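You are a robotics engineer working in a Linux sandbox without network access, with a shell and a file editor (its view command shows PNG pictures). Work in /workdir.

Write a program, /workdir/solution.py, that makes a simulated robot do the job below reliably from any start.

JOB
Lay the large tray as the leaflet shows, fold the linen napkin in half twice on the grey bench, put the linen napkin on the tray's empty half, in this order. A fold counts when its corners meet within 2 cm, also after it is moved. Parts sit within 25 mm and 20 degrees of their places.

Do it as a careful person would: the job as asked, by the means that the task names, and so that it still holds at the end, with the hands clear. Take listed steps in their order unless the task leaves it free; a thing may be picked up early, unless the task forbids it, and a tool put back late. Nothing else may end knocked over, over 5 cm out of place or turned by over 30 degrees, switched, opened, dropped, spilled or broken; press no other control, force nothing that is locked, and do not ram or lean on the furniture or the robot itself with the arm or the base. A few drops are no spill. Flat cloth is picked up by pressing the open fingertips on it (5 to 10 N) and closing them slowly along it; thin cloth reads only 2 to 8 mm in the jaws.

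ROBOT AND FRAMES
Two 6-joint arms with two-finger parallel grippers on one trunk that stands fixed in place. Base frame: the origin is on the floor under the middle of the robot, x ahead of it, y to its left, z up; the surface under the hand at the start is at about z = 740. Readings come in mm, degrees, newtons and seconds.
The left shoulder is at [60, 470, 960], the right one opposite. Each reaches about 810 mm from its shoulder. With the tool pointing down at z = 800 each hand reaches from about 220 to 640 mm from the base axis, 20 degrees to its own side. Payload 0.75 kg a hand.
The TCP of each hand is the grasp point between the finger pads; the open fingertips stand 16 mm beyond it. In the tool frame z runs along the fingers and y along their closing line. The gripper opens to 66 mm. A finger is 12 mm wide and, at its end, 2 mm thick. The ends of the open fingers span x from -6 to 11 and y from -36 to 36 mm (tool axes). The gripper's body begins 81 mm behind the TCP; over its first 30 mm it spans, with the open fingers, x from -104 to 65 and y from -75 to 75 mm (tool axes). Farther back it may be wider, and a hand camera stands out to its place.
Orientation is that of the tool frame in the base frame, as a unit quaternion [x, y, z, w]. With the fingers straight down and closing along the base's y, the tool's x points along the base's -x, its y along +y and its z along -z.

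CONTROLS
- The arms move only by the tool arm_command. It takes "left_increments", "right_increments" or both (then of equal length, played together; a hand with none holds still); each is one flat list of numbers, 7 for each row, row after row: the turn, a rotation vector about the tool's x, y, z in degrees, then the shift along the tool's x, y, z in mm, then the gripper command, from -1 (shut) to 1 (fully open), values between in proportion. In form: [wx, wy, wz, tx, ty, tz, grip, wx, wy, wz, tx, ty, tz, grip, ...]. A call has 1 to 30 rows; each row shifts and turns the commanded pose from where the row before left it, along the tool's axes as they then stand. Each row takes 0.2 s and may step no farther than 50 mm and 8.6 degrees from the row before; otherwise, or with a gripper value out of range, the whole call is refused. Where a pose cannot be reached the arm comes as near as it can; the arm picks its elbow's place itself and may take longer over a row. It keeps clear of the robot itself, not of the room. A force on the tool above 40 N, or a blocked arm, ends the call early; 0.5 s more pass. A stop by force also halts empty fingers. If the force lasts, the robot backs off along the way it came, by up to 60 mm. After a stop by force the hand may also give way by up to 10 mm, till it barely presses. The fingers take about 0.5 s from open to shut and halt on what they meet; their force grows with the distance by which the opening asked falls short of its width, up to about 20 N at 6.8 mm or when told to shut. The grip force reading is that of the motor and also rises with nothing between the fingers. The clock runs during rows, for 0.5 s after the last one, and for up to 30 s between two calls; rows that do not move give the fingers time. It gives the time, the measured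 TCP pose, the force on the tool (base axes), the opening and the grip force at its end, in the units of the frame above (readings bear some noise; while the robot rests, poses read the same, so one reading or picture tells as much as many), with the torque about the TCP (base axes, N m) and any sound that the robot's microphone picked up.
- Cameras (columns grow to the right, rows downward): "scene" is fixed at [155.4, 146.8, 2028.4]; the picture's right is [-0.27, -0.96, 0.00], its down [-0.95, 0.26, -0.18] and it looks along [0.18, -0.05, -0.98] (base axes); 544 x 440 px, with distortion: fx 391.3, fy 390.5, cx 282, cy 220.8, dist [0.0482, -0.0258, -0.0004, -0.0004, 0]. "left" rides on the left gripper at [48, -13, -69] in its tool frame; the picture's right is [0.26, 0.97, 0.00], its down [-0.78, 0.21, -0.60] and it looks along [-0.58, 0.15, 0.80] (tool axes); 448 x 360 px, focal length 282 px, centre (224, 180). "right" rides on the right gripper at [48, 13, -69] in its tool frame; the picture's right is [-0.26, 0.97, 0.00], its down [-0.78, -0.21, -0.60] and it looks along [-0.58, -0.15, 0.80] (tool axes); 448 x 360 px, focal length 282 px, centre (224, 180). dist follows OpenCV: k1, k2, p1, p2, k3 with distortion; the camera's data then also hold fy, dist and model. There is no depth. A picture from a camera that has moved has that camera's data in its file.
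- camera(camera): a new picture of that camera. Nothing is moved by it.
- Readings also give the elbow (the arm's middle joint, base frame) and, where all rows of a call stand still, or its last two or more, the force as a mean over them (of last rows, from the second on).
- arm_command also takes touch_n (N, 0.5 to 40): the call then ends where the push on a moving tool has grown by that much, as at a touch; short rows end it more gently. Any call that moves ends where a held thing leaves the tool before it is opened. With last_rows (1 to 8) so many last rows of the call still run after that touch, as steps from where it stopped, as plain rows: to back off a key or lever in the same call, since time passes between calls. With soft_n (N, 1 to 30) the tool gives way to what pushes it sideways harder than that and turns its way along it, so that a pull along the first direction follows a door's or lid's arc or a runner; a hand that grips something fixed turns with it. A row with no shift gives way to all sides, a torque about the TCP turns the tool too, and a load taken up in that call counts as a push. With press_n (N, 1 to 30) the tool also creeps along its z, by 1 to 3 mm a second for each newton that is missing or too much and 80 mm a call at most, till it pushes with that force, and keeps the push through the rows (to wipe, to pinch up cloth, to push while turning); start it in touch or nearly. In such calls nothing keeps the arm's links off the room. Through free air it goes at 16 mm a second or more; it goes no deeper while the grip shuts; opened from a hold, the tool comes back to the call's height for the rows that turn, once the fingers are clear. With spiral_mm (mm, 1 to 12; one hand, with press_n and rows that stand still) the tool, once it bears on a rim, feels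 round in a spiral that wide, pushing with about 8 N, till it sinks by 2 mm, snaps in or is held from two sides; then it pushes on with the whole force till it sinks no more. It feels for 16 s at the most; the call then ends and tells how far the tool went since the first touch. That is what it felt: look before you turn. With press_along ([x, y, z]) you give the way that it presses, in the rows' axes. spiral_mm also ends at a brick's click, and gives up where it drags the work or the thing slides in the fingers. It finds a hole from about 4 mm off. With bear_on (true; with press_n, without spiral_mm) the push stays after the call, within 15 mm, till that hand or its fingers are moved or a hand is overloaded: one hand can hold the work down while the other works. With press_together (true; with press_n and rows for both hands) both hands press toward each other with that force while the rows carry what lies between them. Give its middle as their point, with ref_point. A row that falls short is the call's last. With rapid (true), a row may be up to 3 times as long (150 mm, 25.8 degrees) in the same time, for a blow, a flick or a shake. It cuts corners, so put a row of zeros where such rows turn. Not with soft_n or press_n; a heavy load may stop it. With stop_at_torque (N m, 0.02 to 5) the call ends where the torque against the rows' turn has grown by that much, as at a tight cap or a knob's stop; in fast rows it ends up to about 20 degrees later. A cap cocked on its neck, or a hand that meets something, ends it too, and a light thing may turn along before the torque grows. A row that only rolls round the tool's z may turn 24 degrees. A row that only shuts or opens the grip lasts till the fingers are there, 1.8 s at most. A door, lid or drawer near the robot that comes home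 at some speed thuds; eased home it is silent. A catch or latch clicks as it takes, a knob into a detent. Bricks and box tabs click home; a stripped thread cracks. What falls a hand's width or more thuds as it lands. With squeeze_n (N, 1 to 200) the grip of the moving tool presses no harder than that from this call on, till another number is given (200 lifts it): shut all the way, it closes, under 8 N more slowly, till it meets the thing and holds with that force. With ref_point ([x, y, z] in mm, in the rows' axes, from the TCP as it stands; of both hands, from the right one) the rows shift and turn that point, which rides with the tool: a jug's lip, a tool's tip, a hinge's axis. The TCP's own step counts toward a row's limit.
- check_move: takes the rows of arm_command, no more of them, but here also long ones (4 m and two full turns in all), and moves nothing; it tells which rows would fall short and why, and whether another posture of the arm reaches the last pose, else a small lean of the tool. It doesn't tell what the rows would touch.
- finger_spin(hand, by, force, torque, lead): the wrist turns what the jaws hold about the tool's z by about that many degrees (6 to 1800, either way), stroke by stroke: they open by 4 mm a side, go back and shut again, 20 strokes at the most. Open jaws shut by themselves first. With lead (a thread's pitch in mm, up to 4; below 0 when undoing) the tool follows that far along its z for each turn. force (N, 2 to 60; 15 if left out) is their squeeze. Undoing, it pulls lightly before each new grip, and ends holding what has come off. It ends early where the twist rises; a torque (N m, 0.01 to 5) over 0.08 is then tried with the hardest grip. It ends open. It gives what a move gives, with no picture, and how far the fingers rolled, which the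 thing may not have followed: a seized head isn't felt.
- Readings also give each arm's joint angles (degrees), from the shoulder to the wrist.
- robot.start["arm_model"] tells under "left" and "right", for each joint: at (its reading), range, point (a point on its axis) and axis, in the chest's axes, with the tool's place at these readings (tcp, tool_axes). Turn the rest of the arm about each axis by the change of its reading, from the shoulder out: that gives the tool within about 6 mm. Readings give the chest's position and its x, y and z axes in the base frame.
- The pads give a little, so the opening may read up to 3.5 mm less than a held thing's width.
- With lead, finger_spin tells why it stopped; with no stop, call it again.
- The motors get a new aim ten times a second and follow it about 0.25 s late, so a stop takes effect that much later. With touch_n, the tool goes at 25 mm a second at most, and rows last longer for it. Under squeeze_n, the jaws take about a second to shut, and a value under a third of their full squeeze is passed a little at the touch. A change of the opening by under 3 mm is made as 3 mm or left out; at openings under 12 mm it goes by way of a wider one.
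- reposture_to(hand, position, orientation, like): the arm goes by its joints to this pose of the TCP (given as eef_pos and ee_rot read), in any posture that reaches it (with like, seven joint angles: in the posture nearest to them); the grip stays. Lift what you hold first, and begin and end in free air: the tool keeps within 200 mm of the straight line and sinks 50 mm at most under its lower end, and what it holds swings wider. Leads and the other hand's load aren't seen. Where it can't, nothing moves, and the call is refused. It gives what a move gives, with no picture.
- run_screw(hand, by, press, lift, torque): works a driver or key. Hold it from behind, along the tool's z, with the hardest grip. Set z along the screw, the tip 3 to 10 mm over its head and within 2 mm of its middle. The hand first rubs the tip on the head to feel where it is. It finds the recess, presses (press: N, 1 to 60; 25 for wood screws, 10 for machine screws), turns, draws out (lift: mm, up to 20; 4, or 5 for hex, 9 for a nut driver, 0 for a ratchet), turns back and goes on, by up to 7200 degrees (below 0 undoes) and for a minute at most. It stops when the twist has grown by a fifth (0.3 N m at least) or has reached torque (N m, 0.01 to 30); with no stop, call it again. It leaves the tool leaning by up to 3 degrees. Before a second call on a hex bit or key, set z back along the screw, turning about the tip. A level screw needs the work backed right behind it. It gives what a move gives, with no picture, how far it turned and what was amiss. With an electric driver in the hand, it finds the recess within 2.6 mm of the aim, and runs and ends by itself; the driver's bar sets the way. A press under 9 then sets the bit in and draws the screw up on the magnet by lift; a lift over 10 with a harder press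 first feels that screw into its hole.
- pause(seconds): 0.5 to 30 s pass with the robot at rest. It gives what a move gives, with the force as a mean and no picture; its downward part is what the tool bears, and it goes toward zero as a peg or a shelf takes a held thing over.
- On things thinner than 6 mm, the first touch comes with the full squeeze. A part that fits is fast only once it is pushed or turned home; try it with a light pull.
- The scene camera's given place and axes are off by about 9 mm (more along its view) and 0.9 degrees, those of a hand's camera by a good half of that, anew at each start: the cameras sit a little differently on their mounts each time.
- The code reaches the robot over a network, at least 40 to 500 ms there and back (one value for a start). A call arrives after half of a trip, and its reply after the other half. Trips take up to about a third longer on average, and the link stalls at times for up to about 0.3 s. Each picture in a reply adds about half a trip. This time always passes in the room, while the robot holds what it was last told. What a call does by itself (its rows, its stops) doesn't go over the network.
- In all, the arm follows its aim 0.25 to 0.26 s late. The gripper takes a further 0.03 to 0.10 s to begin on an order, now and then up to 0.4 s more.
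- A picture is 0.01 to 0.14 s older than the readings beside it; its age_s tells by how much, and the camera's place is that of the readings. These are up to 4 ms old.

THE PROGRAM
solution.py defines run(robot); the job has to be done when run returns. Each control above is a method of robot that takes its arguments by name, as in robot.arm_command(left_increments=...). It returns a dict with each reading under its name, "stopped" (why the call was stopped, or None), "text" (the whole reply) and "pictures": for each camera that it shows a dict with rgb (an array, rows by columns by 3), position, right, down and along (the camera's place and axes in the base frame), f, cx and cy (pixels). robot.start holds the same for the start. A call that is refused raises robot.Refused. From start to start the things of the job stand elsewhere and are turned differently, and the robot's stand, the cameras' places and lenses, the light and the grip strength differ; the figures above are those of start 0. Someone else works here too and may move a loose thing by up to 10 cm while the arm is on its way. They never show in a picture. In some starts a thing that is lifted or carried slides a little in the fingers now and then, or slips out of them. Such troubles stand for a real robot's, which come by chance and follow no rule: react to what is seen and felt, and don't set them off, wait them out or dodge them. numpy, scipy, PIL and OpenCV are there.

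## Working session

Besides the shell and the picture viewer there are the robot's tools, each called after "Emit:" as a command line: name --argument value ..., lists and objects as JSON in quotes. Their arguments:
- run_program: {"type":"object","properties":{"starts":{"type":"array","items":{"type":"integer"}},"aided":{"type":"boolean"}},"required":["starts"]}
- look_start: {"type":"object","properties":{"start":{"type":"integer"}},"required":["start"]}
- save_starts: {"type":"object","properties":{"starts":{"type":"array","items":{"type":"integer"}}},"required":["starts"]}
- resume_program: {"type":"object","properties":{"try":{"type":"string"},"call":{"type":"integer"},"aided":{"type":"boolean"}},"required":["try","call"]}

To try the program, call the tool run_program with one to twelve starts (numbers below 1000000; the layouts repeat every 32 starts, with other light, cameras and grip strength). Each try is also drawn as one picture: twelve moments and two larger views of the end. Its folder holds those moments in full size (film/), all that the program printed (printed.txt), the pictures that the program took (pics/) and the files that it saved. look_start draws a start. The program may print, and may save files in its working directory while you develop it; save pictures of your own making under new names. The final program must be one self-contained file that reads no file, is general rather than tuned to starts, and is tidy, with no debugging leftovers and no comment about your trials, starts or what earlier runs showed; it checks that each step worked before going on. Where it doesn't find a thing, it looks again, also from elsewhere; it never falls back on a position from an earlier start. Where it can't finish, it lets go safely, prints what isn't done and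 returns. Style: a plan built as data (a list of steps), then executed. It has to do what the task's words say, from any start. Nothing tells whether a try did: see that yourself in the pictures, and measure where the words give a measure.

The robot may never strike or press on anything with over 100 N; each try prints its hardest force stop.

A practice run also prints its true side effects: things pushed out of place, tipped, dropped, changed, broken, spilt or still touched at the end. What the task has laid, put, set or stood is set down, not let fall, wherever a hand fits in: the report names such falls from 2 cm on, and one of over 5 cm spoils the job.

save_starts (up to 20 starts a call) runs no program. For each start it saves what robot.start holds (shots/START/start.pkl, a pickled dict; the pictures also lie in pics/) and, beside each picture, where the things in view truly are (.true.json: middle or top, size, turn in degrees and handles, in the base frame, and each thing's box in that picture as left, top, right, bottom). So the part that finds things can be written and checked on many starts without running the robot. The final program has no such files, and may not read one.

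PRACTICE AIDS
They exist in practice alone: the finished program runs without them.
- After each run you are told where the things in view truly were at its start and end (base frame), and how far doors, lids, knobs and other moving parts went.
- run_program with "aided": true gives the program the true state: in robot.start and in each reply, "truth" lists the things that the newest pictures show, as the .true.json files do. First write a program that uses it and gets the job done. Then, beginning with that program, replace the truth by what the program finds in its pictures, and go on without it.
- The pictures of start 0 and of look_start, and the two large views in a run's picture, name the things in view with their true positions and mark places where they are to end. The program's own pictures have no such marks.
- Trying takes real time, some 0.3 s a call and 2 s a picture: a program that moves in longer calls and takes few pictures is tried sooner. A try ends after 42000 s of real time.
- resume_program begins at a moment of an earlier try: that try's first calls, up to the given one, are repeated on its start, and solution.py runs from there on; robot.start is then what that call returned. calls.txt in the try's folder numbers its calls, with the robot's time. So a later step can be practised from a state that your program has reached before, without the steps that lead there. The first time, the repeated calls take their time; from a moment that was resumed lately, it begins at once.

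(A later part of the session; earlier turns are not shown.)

```bash
cd /workdir; cat sw.py vw.py ca.py t33.py t35.py; ls runs | tail -5; ls runs/$(ls runs | tail -1)
```

```text
# compact list of see / ERR / hover notes per start
import sys,glob,re
from dv import last
for r in last(sys.argv[1]):
    s=r.split('start')[1]
    if len(sys.argv)>3 and s not in sys.argv[3].split(','): continue
    out=[]; pic=''
    for l in open(r+'/notes.txt'):
        w=l.split()
        if not w: continue
        if w[0]=='pic': pic=w[1]+w[2][0]; continue
        if re.search(sys.argv[2],l): out.append(pic+' '+re.sub(r'\s+',' ',l.strip()).replace('[ ','[').replace(' ]',']').replace('sugar ','').replace('. ',' ')[:150]); pic=''
    print('==',s,' |'.join(out))
# vw.py run|- starts|- cols scale sel...   sel: index, a:b, tag or tag/cam-letter
from dv import *
run,starts,cols,sc,*sel=sys.argv[1:]; ims=[]
for s,L in logs(None if run=='-' else run):
    if starts!='-' and s not in starts.split(','): continue
    idx=[]
    for q in sel or [':']:
        if ':' in q: a,b=q.split(':'); idx+=list(range(len(L)))[int(a) if a else None:int(b) if b else None]
        elif q.lstrip('-').isdigit(): idx.append(int(q)%len(L))
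        else:
            t,c=(q.split('/')+[''])[:2]; idx+=[i for i,l in enumerate(L) if l['tag'].startswith(t) and l['cam'].startswith(c)]
    ims+=[tile(L[i],float(sc),f'{s}:{i}') for i in sorted(set(idx))]
sheet(ims,int(cols),'tmp/a.png')
# cloth table: per start fold 1 mismatch, fold 2 offsets (top pair minus bottom pair: along = toward free end, tang = toward open edge), carry
from dv import *
import re,json
def own(l):
    t=thing(l['truth'],'linen napkin'); return None if not t else A(t['own_corners'])[:,:2]
def spread(c): return round(np.linalg.norm(c[:,None]-c,axis=2).max())
def nums(s): return [float(x) for x in re.findall(r'-?\d+\.?\d*',s)]
rows=[]
for r in last(sys.argv[1]):
    s=r.split('start')[1]
    if not glob.glob(r+'/log.pkl'): continue
    L=pickle.load(open(r+'/log.pkl','rb')); N=open(r+'/notes.txt').read().split('\n')
    var=next(l for l in N if l.startswith('VARIANT')); var=re.sub(r"[{}' ]","",var[8:]); var=','.join(x for x in re.findall(r'\w+:(?:\([^)]*\)|[^,]+)',var) if x.split(':')[0] in sys.argv[2:])
    laid=[i for i,l in enumerate(L) if l['tag']=='laid']; out=[f'{s:>3} {var}']
    pos={int(l.split()[1]):k for k,l in enumerate(N) if l.startswith('pic ')}
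    for f,i in enumerate(laid[:2]):
        before=N[:pos[i]]; plan=nums([l for l in before if l.startswith('plan fold')][-1])
        mid,ang,end,eang=A(plan[:2]),plan[3],A(plan[4:6]),plan[7]
        p=max(k for k in range(i) if L[k]['tag']=='pinch'); cp=next(own(L[k]) for k in (p,p-1) if own(L[k]) is not None)
        j=next((k for k in range(i+1,len(L)) if L[k]['tag'].startswith('locate nap') and own(L[k]) is not None),None)
        if j is None: break
        c=own(L[j]); t=thing(L[j]['truth'],'linen napkin')
        n0,n1=polar(ang-90)[:2],polar(eang-90)[:2]; way=np.sign((end-c.mean(0))@n1); ahead=n1*way; left=polar(eang)[:2]
        top=((cp-mid)@n0*way<0)
        pin=[l for l in before if l.startswith('REL pinch')][-2:]; w=[nums(l.split(' w ')[1])[0] for l in pin]; lv=[nums(l)[1] for l in pin]
        asym=abs((cp[top].mean(0)-mid)@n0)-abs((cp[~top].mean(0)-mid)@n0)
        B=np.c_[-ahead,left]
        if f==0:
            lr=(cp-mid)@polar(ang)[:2]>0
            d=[(c[top&m].mean(0)-c[~top&m].mean(0))@B for m in (lr,~lr)]
            out.append(f"F1 lean {plan[10]:.0f},{plan[13]:.0f} w{way:.0f} L{d[0].round().astype(int).tolist()} R{d[1].round().astype(int).tolist()} h{t['top_z']-740:.0f} o{t['lies_open']}")
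            upper=top
        else:
            ref=c[~top&~upper].mean(0)   # outer corner of the bottom pair
            pts=[(c[m].mean(0)-ref)@B for m in (~top&upper,top&upper,top&~upper)]
            out.append(f"F2 {ang:.0f}>{eang:.0f} w{w} lv{lv} asym {asym:.0f} "+' '.join(str(q.round().astype(int).tolist()) for q in pts).replace(', ',',')+f" h{t['top_z']-740:.0f} = {spread(c)}")
    dr=[i for i,l in enumerate(L) if l['tag']=='drawn']
    if dr:
        cs=[own(L[k]) for k in (dr[0]-1,dr[0],len(L)-1)]; out.append('C '+'>'.join(str(spread(c)) if c is not None else '?' for c in cs))
    print(' | '.join(out))
# fold 2: per corner, how far it is drawn in by the pinch, and its distance from the hands' line afterwards
from dv import *
import re
def own(l):
    t=thing(l['truth'],'linen napkin'); return None if not t else A(t['own_corners'])[:,:2]
def nums(s): return [float(x) for x in re.findall(r'-?\d+\.?\d*',s)]
def spread(c): return round(np.linalg.norm(c[:,None]-c,axis=2).max())
for run in sys.argv[1:]:
  for r in last(run):
    s=r.split('start')[1]
    if not glob.glob(r+'/log.pkl'): continue
    L=pickle.load(open(r+'/log.pkl','rb')); N=open(r+'/notes.txt').read().split('\n')
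    laid=[i for i,l in enumerate(L) if l['tag']=='laid']
    if len(laid)<2: continue
    pos={int(l.split()[1]):k for k,l in enumerate(N) if l.startswith('pic ')}
    info=[]
    for i in laid[:2]:
        before=N[:pos[i]]; line=[l for l in before if l.startswith('plan fold')][-1]; plan=nums(line)
        mid,ang,end,eang=A(plan[:2]),plan[3],A(plan[4:6]),plan[7]
        p=max(k for k in range(i) if L[k]['tag']=='pinch'); cp=next(own(L[k]) for k in (p,p-1) if own(L[k]) is not None)
        c0=next(own(L[k]) for k in range(p-2,0,-1) if own(L[k]) is not None)
        j=next((k for k in range(i+1,len(L)) if L[k]['tag'].startswith('locate nap') and own(L[k]) is not None),None)
        c=own(L[j]); n0,n1=polar(ang-90)[:2],polar(eang-90)[:2]; way=np.sign((end-c.mean(0))@n1); ahead=n1*way
        top=((cp-mid)@n0*way<0); info.append(top)
    upper=info[0]; order=[top&upper,top&~upper,~top&upper,~top&~upper]
    sg=np.where(top,1,-1)
    drawn=((cp-c0)@n0*way*sg); length=-((c0-mid)@n0*way*sg)
    pin=[l for l in before if l.startswith('REL pinch')][-2:]; w=[nums(l.split(' w ')[1])[0] for l in pin]
    ref=c[order[3]][0]; B=np.c_[-ahead,polar(eang)[:2]]
    print(run,f'{s:>3}','len',[round(length[m][0]) for m in order],'drawn',[round(drawn[m][0]) for m in order],'rest',[round((length-drawn)[m][0]) for m in order],'w',w,'final along',[round(((c-ref)@B)[m][0,0]) for m in order[:3]],'tang',[round(((c-ref)@B)[m][0,1]) for m in order[:3]],'=',spread(c))
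from t34 import *
ims=[]
for name,n,v,own in closeups(sys.argv[1:]):
    t0=time.time(); t=n.tips(v)
    R=spin(Z,n.yaw); loc=grid(vec(30,-30),55,0.5,0); k=int(np.sqrt(len(loc))); pts=(n.corners[1]+loc@R.T).reshape(k,k,3)
    im=np.nan_to_num(sample(v.rgb,v.project(pts))).astype(np.uint8)[...,::-1].copy()
    px=lambda p:((p-n.corners[1])@R-loc[0])[...,[1,0]]/0.5
    dots(im,px(own),(0,200,0),1,2)
    if t is not None: dots(im,px(t),(0,0,255),1,2); dots(im,px(n.dbg),(255,0,0),1,1.5)
    cv2.putText(im,name+f' {pdist(own[:,:2]).max():.0f}/{0 if t is None else gap(*t):.0f}',(4,14),0,0.45,(0,255,255),1); ims.append(im)
    print(f'{pdist(own[:,:2]).max():.0f}/{-1 if t is None else gap(*t):.0f}',end=' ')
sheet(ims,8,'tmp/a.png')
035_start43
035_start5
035_start6
035_start7
035_start9
calls.pkl
calls.txt
film
film.png
log.pkl
notes.txt
pics
printed.txt
solution.py
```

```bash
cd /workdir && python3 ca.py 035 mode; python3 t33.py 035 032; python3 t35.py 035; cat t34.py; cat dv.py
```

```text
  0 mode:fake1 | F1 lean 10,-20 w-1 L[-1, 0] R[1, 0] h11 o0.43 | F2 75>90 w[4.5, 4.8] lv[-0.0, -0.2] asym -5 [8,142] [0,142] [56,69] h30 = 142 | C 141>178>179
  1 mode:provoke | F1 lean 10,-20 w-1 L[1, 2] R[6, 3] h13 o0.47 | F2 75>90 w[2.0, 2.1] lv[-0.3, 0.1] asym 11 [-11,19] [-4,9] [-8,9] h24 = 22
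  2 mode:provoke | F1 lean -30,20 w1 L[6, 0] R[2, -1] h17 o0.44 | F2 93>90 w[1.8, 2.0] lv[0.2, -0.2] asym -10 [-8,19] [-14,19] [-16,20] h21 = 26 | C 14>15>16
  3 mode:provoke | F1 lean -20,20 w1 L[13, 0] R[5, -1] h13 o0.47 | F2 90>90 w[2.0, 2.0] lv[-0.2, -0.1] asym -21 [-8,21] [-11,15] [-11,13] h20 = 22
  5 mode:provoke | F1 lean -30,20 w1 L[8, -3] R[-10, -5] h23 o0.45 | F2 90>75 w[2.0, 2.2] lv[-0.6, -0.7] asym 1 [-9,11] [1,2] [-3,10] h26 = 14 | C 22>28>10
  6 mode:fake2 | F1 lean 10,-20 w-1 L[1, -3] R[4, -3] h13 o0.44 | F2 75>90 w[5.2, 2.5] lv[-0.1, -0.1] asym 2 [-9,14] [-2,8] [4,5] h23 = 17 | C 13>18>17
  7 mode:provoke | F1 lean 10,-20 w-1 L[4, -3] R[-4, -2] h15 o0.45 | F2 85>105 w[1.8, 2.2] lv[-0.4, -0.1] asym -15 [-12,11] [-12,15] [1,4] h23 = 20 | C 13>13>13
  9 mode:fake1 | F1 lean -30,30 w1 L[-5, 6] R[3, 6] h11 o0.43 | F2 104>90 w[4.2, 5.3] lv[-0.1, -0.2] asym 5 [0,2] [-1,7] [6,6] h21 = 8 | C 8>12>11
 11 mode:fake2 | F1 lean -30,20 w1 L[3, 0] R[-2, 0] h12 o0.43 | F2 96>105 w[3.4, 2.3] lv[0.4, -0.1] asym -2 [-7,14] [0,-9] [2,-5] h18 = 24 | C 14>20>19
 12 mode:provoke | F1 lean 10,-20 w-1 L[0, 2] R[1, 2] h15 o0.47 | F2 74>90 w[2.1, 2.1] lv[-0.1, -0.0] asym 7 [-17,12] [-3,3] [-7,6] h21 = 21 | C 16>18>19
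 15 mode:fake1 | F1 lean -30,20 w1 L[8, -1] R[-4, -1] h10 o0.44 | F2 93>75 w[2.0, 2.7] lv[-0.3, -0.0] asym 1 [-4,15] [7,5] [2,12] h14 = 15 | C 10>14>13
 43 mode:fake2 | F1 lean -30,20 w1 L[1, 3] R[3, 3] h14 o0.44 | F2 91>105 w[2.0, 2.2] lv[-0.0, -0.0] asym -5 [-17,33] [-17,11] [2,-10] h20 = 47 | C 21>21>11
035   0 len [137, 138, 142, 143] drawn [30, 32, 29, 32] rest [108, 106, 113, 111] w [4.5, 4.8] final along [0, 56, 8] tang [142, 69, 142] = 142
035   1 len [142, 140, 139, 141] drawn [29, 31, 43, 39] rest [113, 108, 96, 103] w [2.0, 2.1] final along [-4, -8, -11] tang [9, 9, 19] = 22
035   2 len [137, 136, 143, 144] drawn [31, 33, 30, 26] rest [107, 104, 113, 118] w [1.8, 2.0] final along [-14, -16, -8] tang [19, 20, 19] = 26
035   3 len [138, 137, 142, 143] drawn [39, 39, 23, 23] rest [99, 98, 119, 120] w [2.0, 2.0] final along [-11, -11, -8] tang [15, 13, 21] = 22
035   5 len [143, 139, 137, 141] drawn [30, 33, 29, 31] rest [113, 106, 108, 110] w [2.0, 2.2] final along [1, -3, -9] tang [2, 10, 11] = 14
035   6 len [113, 113, 112, 109] drawn [3, 0, 0, 2] rest [109, 114, 112, 107] w [5.2, 2.5] final along [-2, 4, -9] tang [8, 5, 14] = 17
035   7 len [135, 137, 145, 142] drawn [31, 33, 24, 24] rest [104, 105, 121, 119] w [1.8, 2.2] final along [-12, 1, -12] tang [15, 4, 11] = 20
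035   9 len [142, 148, 138, 132] drawn [32, 33, 27, 29] rest [110, 114, 111, 103] w [4.2, 5.3] final along [-1, 6, 0] tang [7, 6, 2] = 8
035  11 len [106, 106, 105, 110] drawn [4, 3, 0, 4] rest [102, 103, 104, 106] w [3.4, 2.3] final along [0, 2, -7] tang [-9, -5, 14] = 24
035  12 len [143, 141, 137, 140] drawn [30, 35, 39, 33] rest [113, 106, 98, 106] w [2.1, 2.1] final along [-3, -7, -17] tang [3, 6, 12] = 21
035  15 len [138, 137, 142, 144] drawn [30, 33, 39, 37] rest [108, 104, 103, 107] w [2.0, 2.7] final along [7, 2, -4] tang [5, 12, 15] = 15
035  43 len [103, 105, 118, 115] drawn [-1, -4, 4, 4] rest [104, 109, 113, 110] w [2.0, 2.2] final along [-17, 2, -17] tang [11, -10, 33] = 47
032   0 len [137, 138, 143, 142] drawn [32, 31, 28, 28] rest [106, 107, 115, 114] w [5.4, 4.8] final along [-5, 0, -3] tang [3, -2, 1] = 7
032   2 len [137, 137, 142, 142] drawn [36, 32, 34, 30] rest [101, 105, 108, 112] w [2.0, 2.2] final along [0, 6, -8] tang [11, 7, 13] = 15
032   3 len [140, 137, 140, 143] drawn [26, 25, 30, 27] rest [114, 112, 110, 116] w [2.0, 2.0] final along [-15, -14, -13] tang [-11, 1, 12] = 23
032   4 len [139, 138, 141, 142] drawn [31, 31, 29, 29] rest [108, 107, 112, 113] w [1.7, 2.0] final along [-11, -10, -7] tang [3, 6, 3] = 12
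032   5 len [141, 141, 139, 139] drawn [34, 33, 29, 27] rest [107, 108, 110, 112] w [1.8, 2.2] final along [1, 4, -4] tang [-1, 1, 5] = 9
032  15 len [136, 139, 144, 141] drawn [31, 34, 26, 31] rest [105, 105, 119, 111] w [2.0, 2.8] final along [0, 3, 6] tang [0, 1, -4] = 7
142/2 179/-1 179/-1 179/-1 179/-1 179/-1 22/24 9/15 6/17 7/25 14/20 26/23 24/22 19/25 16/13 16/18 13/13 15/15 19/22 16/15 22/27 11/20 8/9 14/12 24/27 10/12 17/12 21/17 10/10 15/17 17/12 20/20 10/10 13/8 8/5 12/15 11/13 24/22 9/16 12/16 19/15 21/21 19/19 11/27 14/27 15/20 17/21 21/25 19/16 15/15 9/10 13/14 47/-1 47/24 23/34 27/25 18/19 21/26 11/11 11/14 # rectified close-ups of the open corner, in the napkin's frame, with the true corners
from dv import *
import re,json
def closeups(runs):
  for run in runs:
    for r in last(run):
        s=r.split('start')[1]; L=pickle.load(open(r+'/log.pkl','rb')); N=open(r+'/notes.txt').read().split('\n')
        pos={int(l.split()[1]):k for k,l in enumerate(N) if l.startswith('pic ')}
        for i,l in enumerate(L):
            if l['tag'] not in('close up','tips'): continue
            c=A(json.loads([x for x in N[:pos[i]] if x.startswith('corners')][-1][8:].split(']] ')[0]+']]'))
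            t=thing(l['truth'],'linen napkin')
            if not t: continue
            own=A(t['own_corners']); z=740 if own[:,2].min()<745 else 748
            n=Napkin(); n.folds=2; n.size=(124,124); n.corners=np.c_[c,np.full(4,z+2.5)]; n.centre=at_height(n.corners.mean(0),z); n.yaw=heading(c[0]-c[1]+c[3]-c[2])
            yield f'{run}/{s}:{i}',n,view_of(l),own
if __name__=='__main__':
    ims=[]
    for name,n,v,own in closeups(sys.argv[1:]):
        R=spin(Z,n.yaw); loc=grid(vec(30,-30),55,0.4,0); k=int(np.sqrt(len(loc))); pts=(n.corners[1]+loc@R.T).reshape(k,k,3)
        im=np.nan_to_num(sample(v.rgb,v.project(pts))).astype(np.uint8)[...,::-1].copy()
        q=((own-n.corners[1])@R-loc[0])[:,[1,0]]/0.4
        dots(im,q,(0,200,0),1,2.5); cv2.putText(im,name+f' {pdist(own).max():.0f}',(4,14),0,0.45,(0,255,255),1); ims.append(im)
    sheet(ims,7,'tmp/a.png')
import glob,sys,time
src=''.join(open(f).read() for f in sorted(glob.glob('src/*.py')))
src=src.replace('__CAL__','{}').replace('__STATE__','None')
exec(compile(src,'solution_src','exec'))
open('tmp/solution_src.py','w').write(src)
from sheet import sheet
def load(run): return pickle.load(open(sorted(glob.glob(f'runs/{run}*'))[0]+'/log.pkl','rb'))
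def arm_of(l,name=None):
    a=Arm.__new__(Arm); a.__dict__.update(l['arms'][name or l['cam']]); return a
def view_of(l):
    v=View(l['pic'])
    if l['cam']=='scene': return v.shifted(l['scene_error'])
    a=arm_of(l); return a.calibrated(v,a.angles,a.errors)
def canvas(v,sc=1):
    return cv2.resize(v.rgb[...,::-1].astype(np.uint8),None,fx=sc,fy=sc,interpolation=cv2.INTER_CUBIC)
def dots(im,px,col=(0,0,255),sc=1,r=1):
    for p in np.reshape(px,(-1,2)):
        if np.all(np.abs(p)<3000): cv2.circle(im,tuple(np.int32(((p+.5)*sc-.5)*16)),int(r*16),col,-1,cv2.LINE_AA,4)
def last(n=None):
    n=n or sorted(glob.glob('runs/*/log.pkl'))[-1].split('/')[1][:3]
    return sorted(glob.glob(f'runs/{n}*'),key=lambda r:int(r.split('start')[1].split('_')[0]))
def logs(n=None): return [(r.split('start')[1],pickle.load(open(r+'/log.pkl','rb'))) for r in last(n) if glob.glob(r+'/log.pkl')]
def tile(l,sc,label=''):
    im=l['pic']['rgb'][...,::-1].copy()
    im=cv2.rotate(im,cv2.ROTATE_180) if l['cam']!='scene' else cv2.resize(im,(448,360),interpolation=cv2.INTER_AREA)
    im=cv2.resize(im,None,fx=sc,fy=sc,interpolation=cv2.INTER_AREA if sc<1 else cv2.INTER_CUBIC)
    cv2.putText(im,f"{label} {l['cam'][0]} {l['tag']}",(4,14),0,0.45,(0,255,255),1,cv2.LINE_AA); return im
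```

```bash
cd /workdir && python3 sw.py 035 "RESULT|plan fold|TROUBLE|STOP|FAKE" | cut -c1-1500
```

```text
== 0 12s RESULT calibrate the arms and the cameras 52.9 |17r RESULT find the things on the bench 83.9 |18r plan fold [398.9 -48.4 740.] 92.38 to [400 -120 740.] 165.0 [12 -30 10.] [0 -30 -20.] ease 8.91 run 145.0 half 123.83 |22r FAKE |26r RESULT fold the napkin in half 155.3 [11.0, 1.0, 1.0, 11.0] |27r plan fold [411.9 -73.7 740.] 75.15 to [470 -60 740.] 90.0 [36 30 0.] [36 30 20.] ease 6.82 run 230.0 half 44.78 |34r RESULT fold the napkin in half again 214.0 142 |35r RESULT tips 3.48 true 142 | RESULT make the napkin's corners meet 218.1 142 |45r RESULT carry [6.8 6.8 0.] -21.37 | RESULT put the napkin on the tray's empty half 288.6 179 |46r RESULT tips None true 179 |48r RESULT tips None true 179 |50r RESULT tips None true 179 |52r RESULT tips None true 179 |54r RESULT tips None true 179 |55r RESULT make the napkin's corners meet on the tray 334.9 179
== 1 12s RESULT calibrate the arms and the cameras 54.6 |16r RESULT find the things on the bench 78.0 |17r plan fold [451.5 -49.2 740.] 92.04 to [400 -120 740.] 165.0 [12 -30 10.] [-4 -30 -20.] ease 9.0 run 145.0 half 124.0 |24r RESULT fold the napkin in half 143.5 [3.0, 6.0, 6.0, 3.0] |25r plan fold [416.3 -66.4 740.] 74.94 to [470 0 740.] 90.0 [32 30 10.] [32 30 10.] ease 9.0 run 230.0 half 47.51 |32r RESULT fold the napkin in half again 201.4 22 |33l RESULT tips 24.44 true 22 |36l RESULT tips 14.4 true 9 |39l RESULT tips 15.86 true 6 |42l RESULT tips 24.82 true 8 |45l RESULT tips 19.43 true 15 | RESULT make the napkin's corners meet 296.8 15 |59r TROUBLE put the napkin on the tray's empty half the napkin cannot be picked up
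== 2 12s RESULT calibrate the arms and the cameras 51.4 |16r RESULT find the things on the bench 71.9 |17r plan fold [447.7 49.6 740.] 91.87 to [400 20 740.] 5.0 [-4 30 -30.] [12 30 20.] ease 9.0 run 185.0 half 124.0 |24r RESULT fold the napkin in half 125.9 [6.0, 2.0, 2.0, 6.0] |25r plan fold [391 74.1 740.] 93.06 to [470 -20 740.] 90.0 [36 30 10.] [36 30 10.] ease 8.06 run 230.0 half 44.51 |32r RESULT fold the napkin in half again 179.0 26 |33l RESULT tips 23.56 true 26 |36l RESULT tips 21.15 true 25 |39l RESULT tips 25.16 true 19 |42l RESULT tips 13.88 true 16 | RESULT make the napkin's corners meet 243.9 16 |50r RESULT carry [-3.8 -12.8 0.] 0.55 | RESULT put the napkin on the tray's empty half 294.9 18 |51r RESULT tips 23.25 true 18 |54r RESULT tips 17.51 true 14 |57r RESULT tips 19.39 true 15 |60r RESULT tips 24.92 true 19 |63r RESULT tips 19.71 true 16 | RESULT make the napkin's corners meet on the tray 372.3 16
== 3 12s RESULT calibrate the arms and the cameras 53.4 |16r RESULT find the things on the bench 87.7 |17l plan fold [340.7 233.9 740.] 89.13 to [400 80 740.] 5.0 [8 20 -20.] [20 30 20.] ease 4.1 run 145.0 half 123.9 |24r RESULT fold the napkin in half 148.3 [13.0, 5.0, 5.0, 13.0] |25r plan fold [396.5 130.2 740.] 90.48 to [470 100 740.] 90.0 [36 30 20.] [36 30 -10.] ease 6.82 run 230.0 half 46.46 |32r RESULT fold the napkin in half again 203.7 23 |33l RESULT tips 26.66 true 23 |36l RESULT tips 18.36 true 11 |39l RESULT tips 8.58 true 9 | RESULT make the napkin's corners meet 253.8 9 |41r TROUBLE put the napkin on the tray's empty half no hand can draw the napkin onto the tray
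== 5 12s RESULT calibrate the arms and the cameras 60.2 |18r RESULT find the things on the bench 98.5 |19r plan fold [400.8 -2.6 740.] 91.63 to [400 20 740.] 5.0 [-4 30 -30.] [12 30 20.] ease 9.0 run 185.0 half 123.96 |26r RESULT fold the napkin in half 160.3 [9.0, 11.0, 11.0, 9.0] |27r plan fold [385.2 70.3 740.] 90.1 to [470 20 740.] 75.0 [36 30 0.] [36 30 20.] ease 9.0 run 230.0 half 45.79 |34r RESULT fold the napkin in half again 227.6 14 |35l RESULT tips 11.67 true 14 | RESULT make the napkin's corners meet 237.0 14 |41r RESULT carry [5.2 -3 0.] 7.05 | RESULT put the napkin on the tray's empty half 284.1 24 |42r RESULT tips 26.91 true 24 |45r RESULT tips 12.1 true 16 | RESULT make the napkin's corners meet on the tray 311.9 16
== 6 12s RESULT calibrate the arms and the cameras 55.5 |16r RESULT find the things on the bench 77.3 |17r plan fold [452.8 -99 740.] 92.1 to [400 -120 740.] 165.0 [12 -30 10.] [-4 -30 -20.] ease 9.0 run 145.0 half 123.9 |21r STOP 109.3 stopped in row 5 (left hand): the held thing left the tool; the commanded pose is now the measured one [('left', [445.0, 27.0, 777.0], [-3. |25r RESULT fold the napkin in half 148.7 [3.0, 5.0, 5.0, 3.0] |26r plan fold [413.1 -70.1 740.] 75.38 to [470 -60 740.] 90.0 [36 30 0.] [36 30 20.] ease 9.0 run 230.0 half 44.84 |30r FAKE |34r RESULT fold the napkin in half again 230.4 17 |35l RESULT tips 13.93 true 17 |38l RESULT tips 18.74 true 24 |41l RESULT tips 10.06 true 18 | RESULT make the napkin's corners meet 280.2 18 |55r RESULT carry [-3.8 3.8 0.] 4.0 | RESULT put the napkin on the tray's empty half 386.2 19 |56r RESULT tips 16.77 true 19 |59r RESULT tips 11.6 true 26 | RESULT make the napkin's corners meet on the tray 410.2 26
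== 7 12s RESULT calibrate the arms and the cameras 53.2 |16r RESULT find the things on the bench 72.8 |17r plan fold [445.5 -152.2 740.] 92.16 to [400 -120 740.] 175.0 [16 -30 10.] [-4 -30 -20.] ease 3.87 run 145.0 half 124.0 |24r RESULT fold the napkin in half 130.1 [5.0, 4.0, 4.0, 5.0] |25r plan fold [410.1 -64.6 740.] 85.31 to [425 -60 740.] 105.0 [36 30 -30.] [40 30 20.] ease 1.29 run 178.0 half 46.34 |32r RESULT fold the napkin in half again 183.3 20 |33l RESULT tips 19.42 true 20 |36l RESULT tips 9.6 true 10 | RESULT make the napkin's corners meet 210.3 10 |42r RESULT carry [9 0 0.] -9.89 | RESULT put the napkin on the tray's empty half 258.5 13 |43r RESULT tips 7.71 true 13 | RESULT make the napkin's corners meet on the tray 262.4 13
== 9 12s RESULT calibrate the arms and the cameras 59.3 |16r RESULT find the things on the bench 83.8 |17r plan fold [448.4 41.8 740.] 95.27 to [440 20 740.] 15.0 [-4 30 -30.] [12 30 30.] ease 7.76 run 185.0 half 123.8 |21r FAKE |25r RESULT fold the napkin in half 167.2 [8.0, 6.0, 6.0, 8.0] |26r plan fold [430.8 70.4 740.] 103.62 to [470 0 740.] 90.0 [36 30 10.] [36 30 10.] ease 9.0 run 230.0 half 41.92 |33r RESULT fold the napkin in half again 232.0 9 |34l RESULT tips 6.29 true 9 | RESULT make the napkin's corners meet 242.1 9 |40r RESULT carry [0.8 0 0.] -6.03 | RESULT put the napkin on the tray's empty half 290.0 12 |41r RESULT tips 13.89 true 12 |44r RESULT tips 12.53 true 11 | RESULT make the napkin's corners meet on the tray 315.6 11
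== 11 12s RESULT calibrate the arms and the cameras 51.1 |16r RESULT find the things on the bench 72.9 |17r plan fold [383.5 14.1 740.] 93.05 to [400 20 740.] 5.0 [-4 30 -30.] [12 30 20.] ease 9.0 run 185.0 half 124.0 |25r RESULT fold the napkin in half 138.4 [3.0, 2.0, 2.0, 3.0] |26r plan fold [390.7 70.6 740.] 95.74 to [470 -40 740.] 105.0 [36 30 20.] [36 30 0.] ease 9.0 run 230.0 half 41.09 |30r FAKE |34r RESULT fold the napkin in half again 213.2 24 |35l RESULT tips 22.32 true 24 |38l RESULT tips 15.53 true 10 |41l RESULT tips 13.34 true 12 | RESULT make the napkin's corners meet 256.9 12 |50r RESULT carry [-5.2 3.8 0.] -15.49 | RESULT put the napkin on the tray's empty half 312.6 19 |51r RESULT tips 9.23 true 19 | RESULT make the napkin's corners meet on the tray 319.0 19
== 12 12s RESULT calibrate the arms and the cameras 55.0 |16r RESULT find the things on the bench 77.5 |17r plan fold [492.1 -80.1 740.] 100.3 to [400 -120 740.] 165.0 [12 -30 10.] [-4 -30 -20.] ease 9.0 run 145.0 half 123.93 |24r RESULT fold the napkin in half 135.6 [2.0, 3.0, 3.0, 2.0] |25r plan fold [411.1 -64.9 740.] 73.78 to [470 0 740.] 90.0 [32 30 10.] [32 30 10.] ease 9.0 run 230.0 half 48.0 |32r RESULT fold the napkin in half again 191.6 22 |33l RESULT tips 20.8 true 22 |36l RESULT tips 19.01 true 20 |39l RESULT tips 27.72 true 20 |42l RESULT tips 27.92 true 21 |45l RESULT tips 21.06 true 23 | RESULT make the napkin's corners meet 289.3 23 |55r RESULT carry [-9.8 3 0.] 0.97 | RESULT put the napkin on the tray's empty half 353.4 21 |56r RESULT tips 17.3 true 21 |59r RESULT tips 21.06 true 22 |62r RESULT tips 12.86 true 20 | RESULT make the napkin's corners meet on the tray 405.0 20
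== 15 12s RESULT calibrate the arms and the cameras 56.9 |16r RESULT find the things on the bench 80.1 |17r plan fold [448 51.9 740.] 92.3 to [400 20 740.] 5.0 [0 30 -30.] [12 30 20.] ease 6.72 run 185.0 half 124.0 |21r FAKE |25r RESULT fold the napkin in half 157.6 [8.0, 4.0, 4.0, 8.0] |26r plan fold [399.4 67.5 740.] 92.51 to [470 60 740.] 75.0 [36 30 10.] [40 30 20.] ease 4.01 run 230.0 half 43.42 |33r RESULT fold the napkin in half again 222.4 15 |34l RESULT tips 15.44 true 15 |37l RESULT tips 10.0 true 9 | RESULT make the napkin's corners meet 252.1 9 |43r RESULT carry [3 -6 0.] -0.9 | RESULT put the napkin on the tray's empty half 296.7 13 |44r RESULT tips 12.65 true 13 | RESULT make the napkin's corners meet on the tray 301.1 13
== 43 12s RESULT calibrate the arms and the cameras 52.3 |16r RESULT find the things on the bench 75.3 |17r plan fold [385.2 14.8 740.] 93.09 to [400 20 740.] 5.0 [-4 30 -30.] [12 30 20.] ease 9.0 run 185.0 half 124.0 |24r RESULT fold the napkin in half 132.8 [3.0, 4.0, 4.0, 3.0] |25r plan fold [391.8 72.2 740.] 91.46 to [470 -40 740.] 105.0 [36 30 20.] [36 30 0.] ease 9.0 run 230.0 half 43.4 |29r FAKE |33r RESULT fold the napkin in half again 203.1 47 |34l RESULT tips None true 47 |36r RESULT tips 25.1 true 47 |39r RESULT tips 33.53 true 23 |42r RESULT tips 26.86 true 32 |45r RESULT tips 19.47 true 18 | RESULT make the napkin's corners meet 293.9 18 |51r RESULT carry [-6 -6 0.] 1.73 | RESULT put the napkin on the tray's empty half 334.9 23 |52r RESULT tips 24.52 true 23 |55r RESULT tips 14.35 true 16 |58r RESULT tips 14.01 true 16 | RESULT make the napkin's corners meet on the tray 375.0 16
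```

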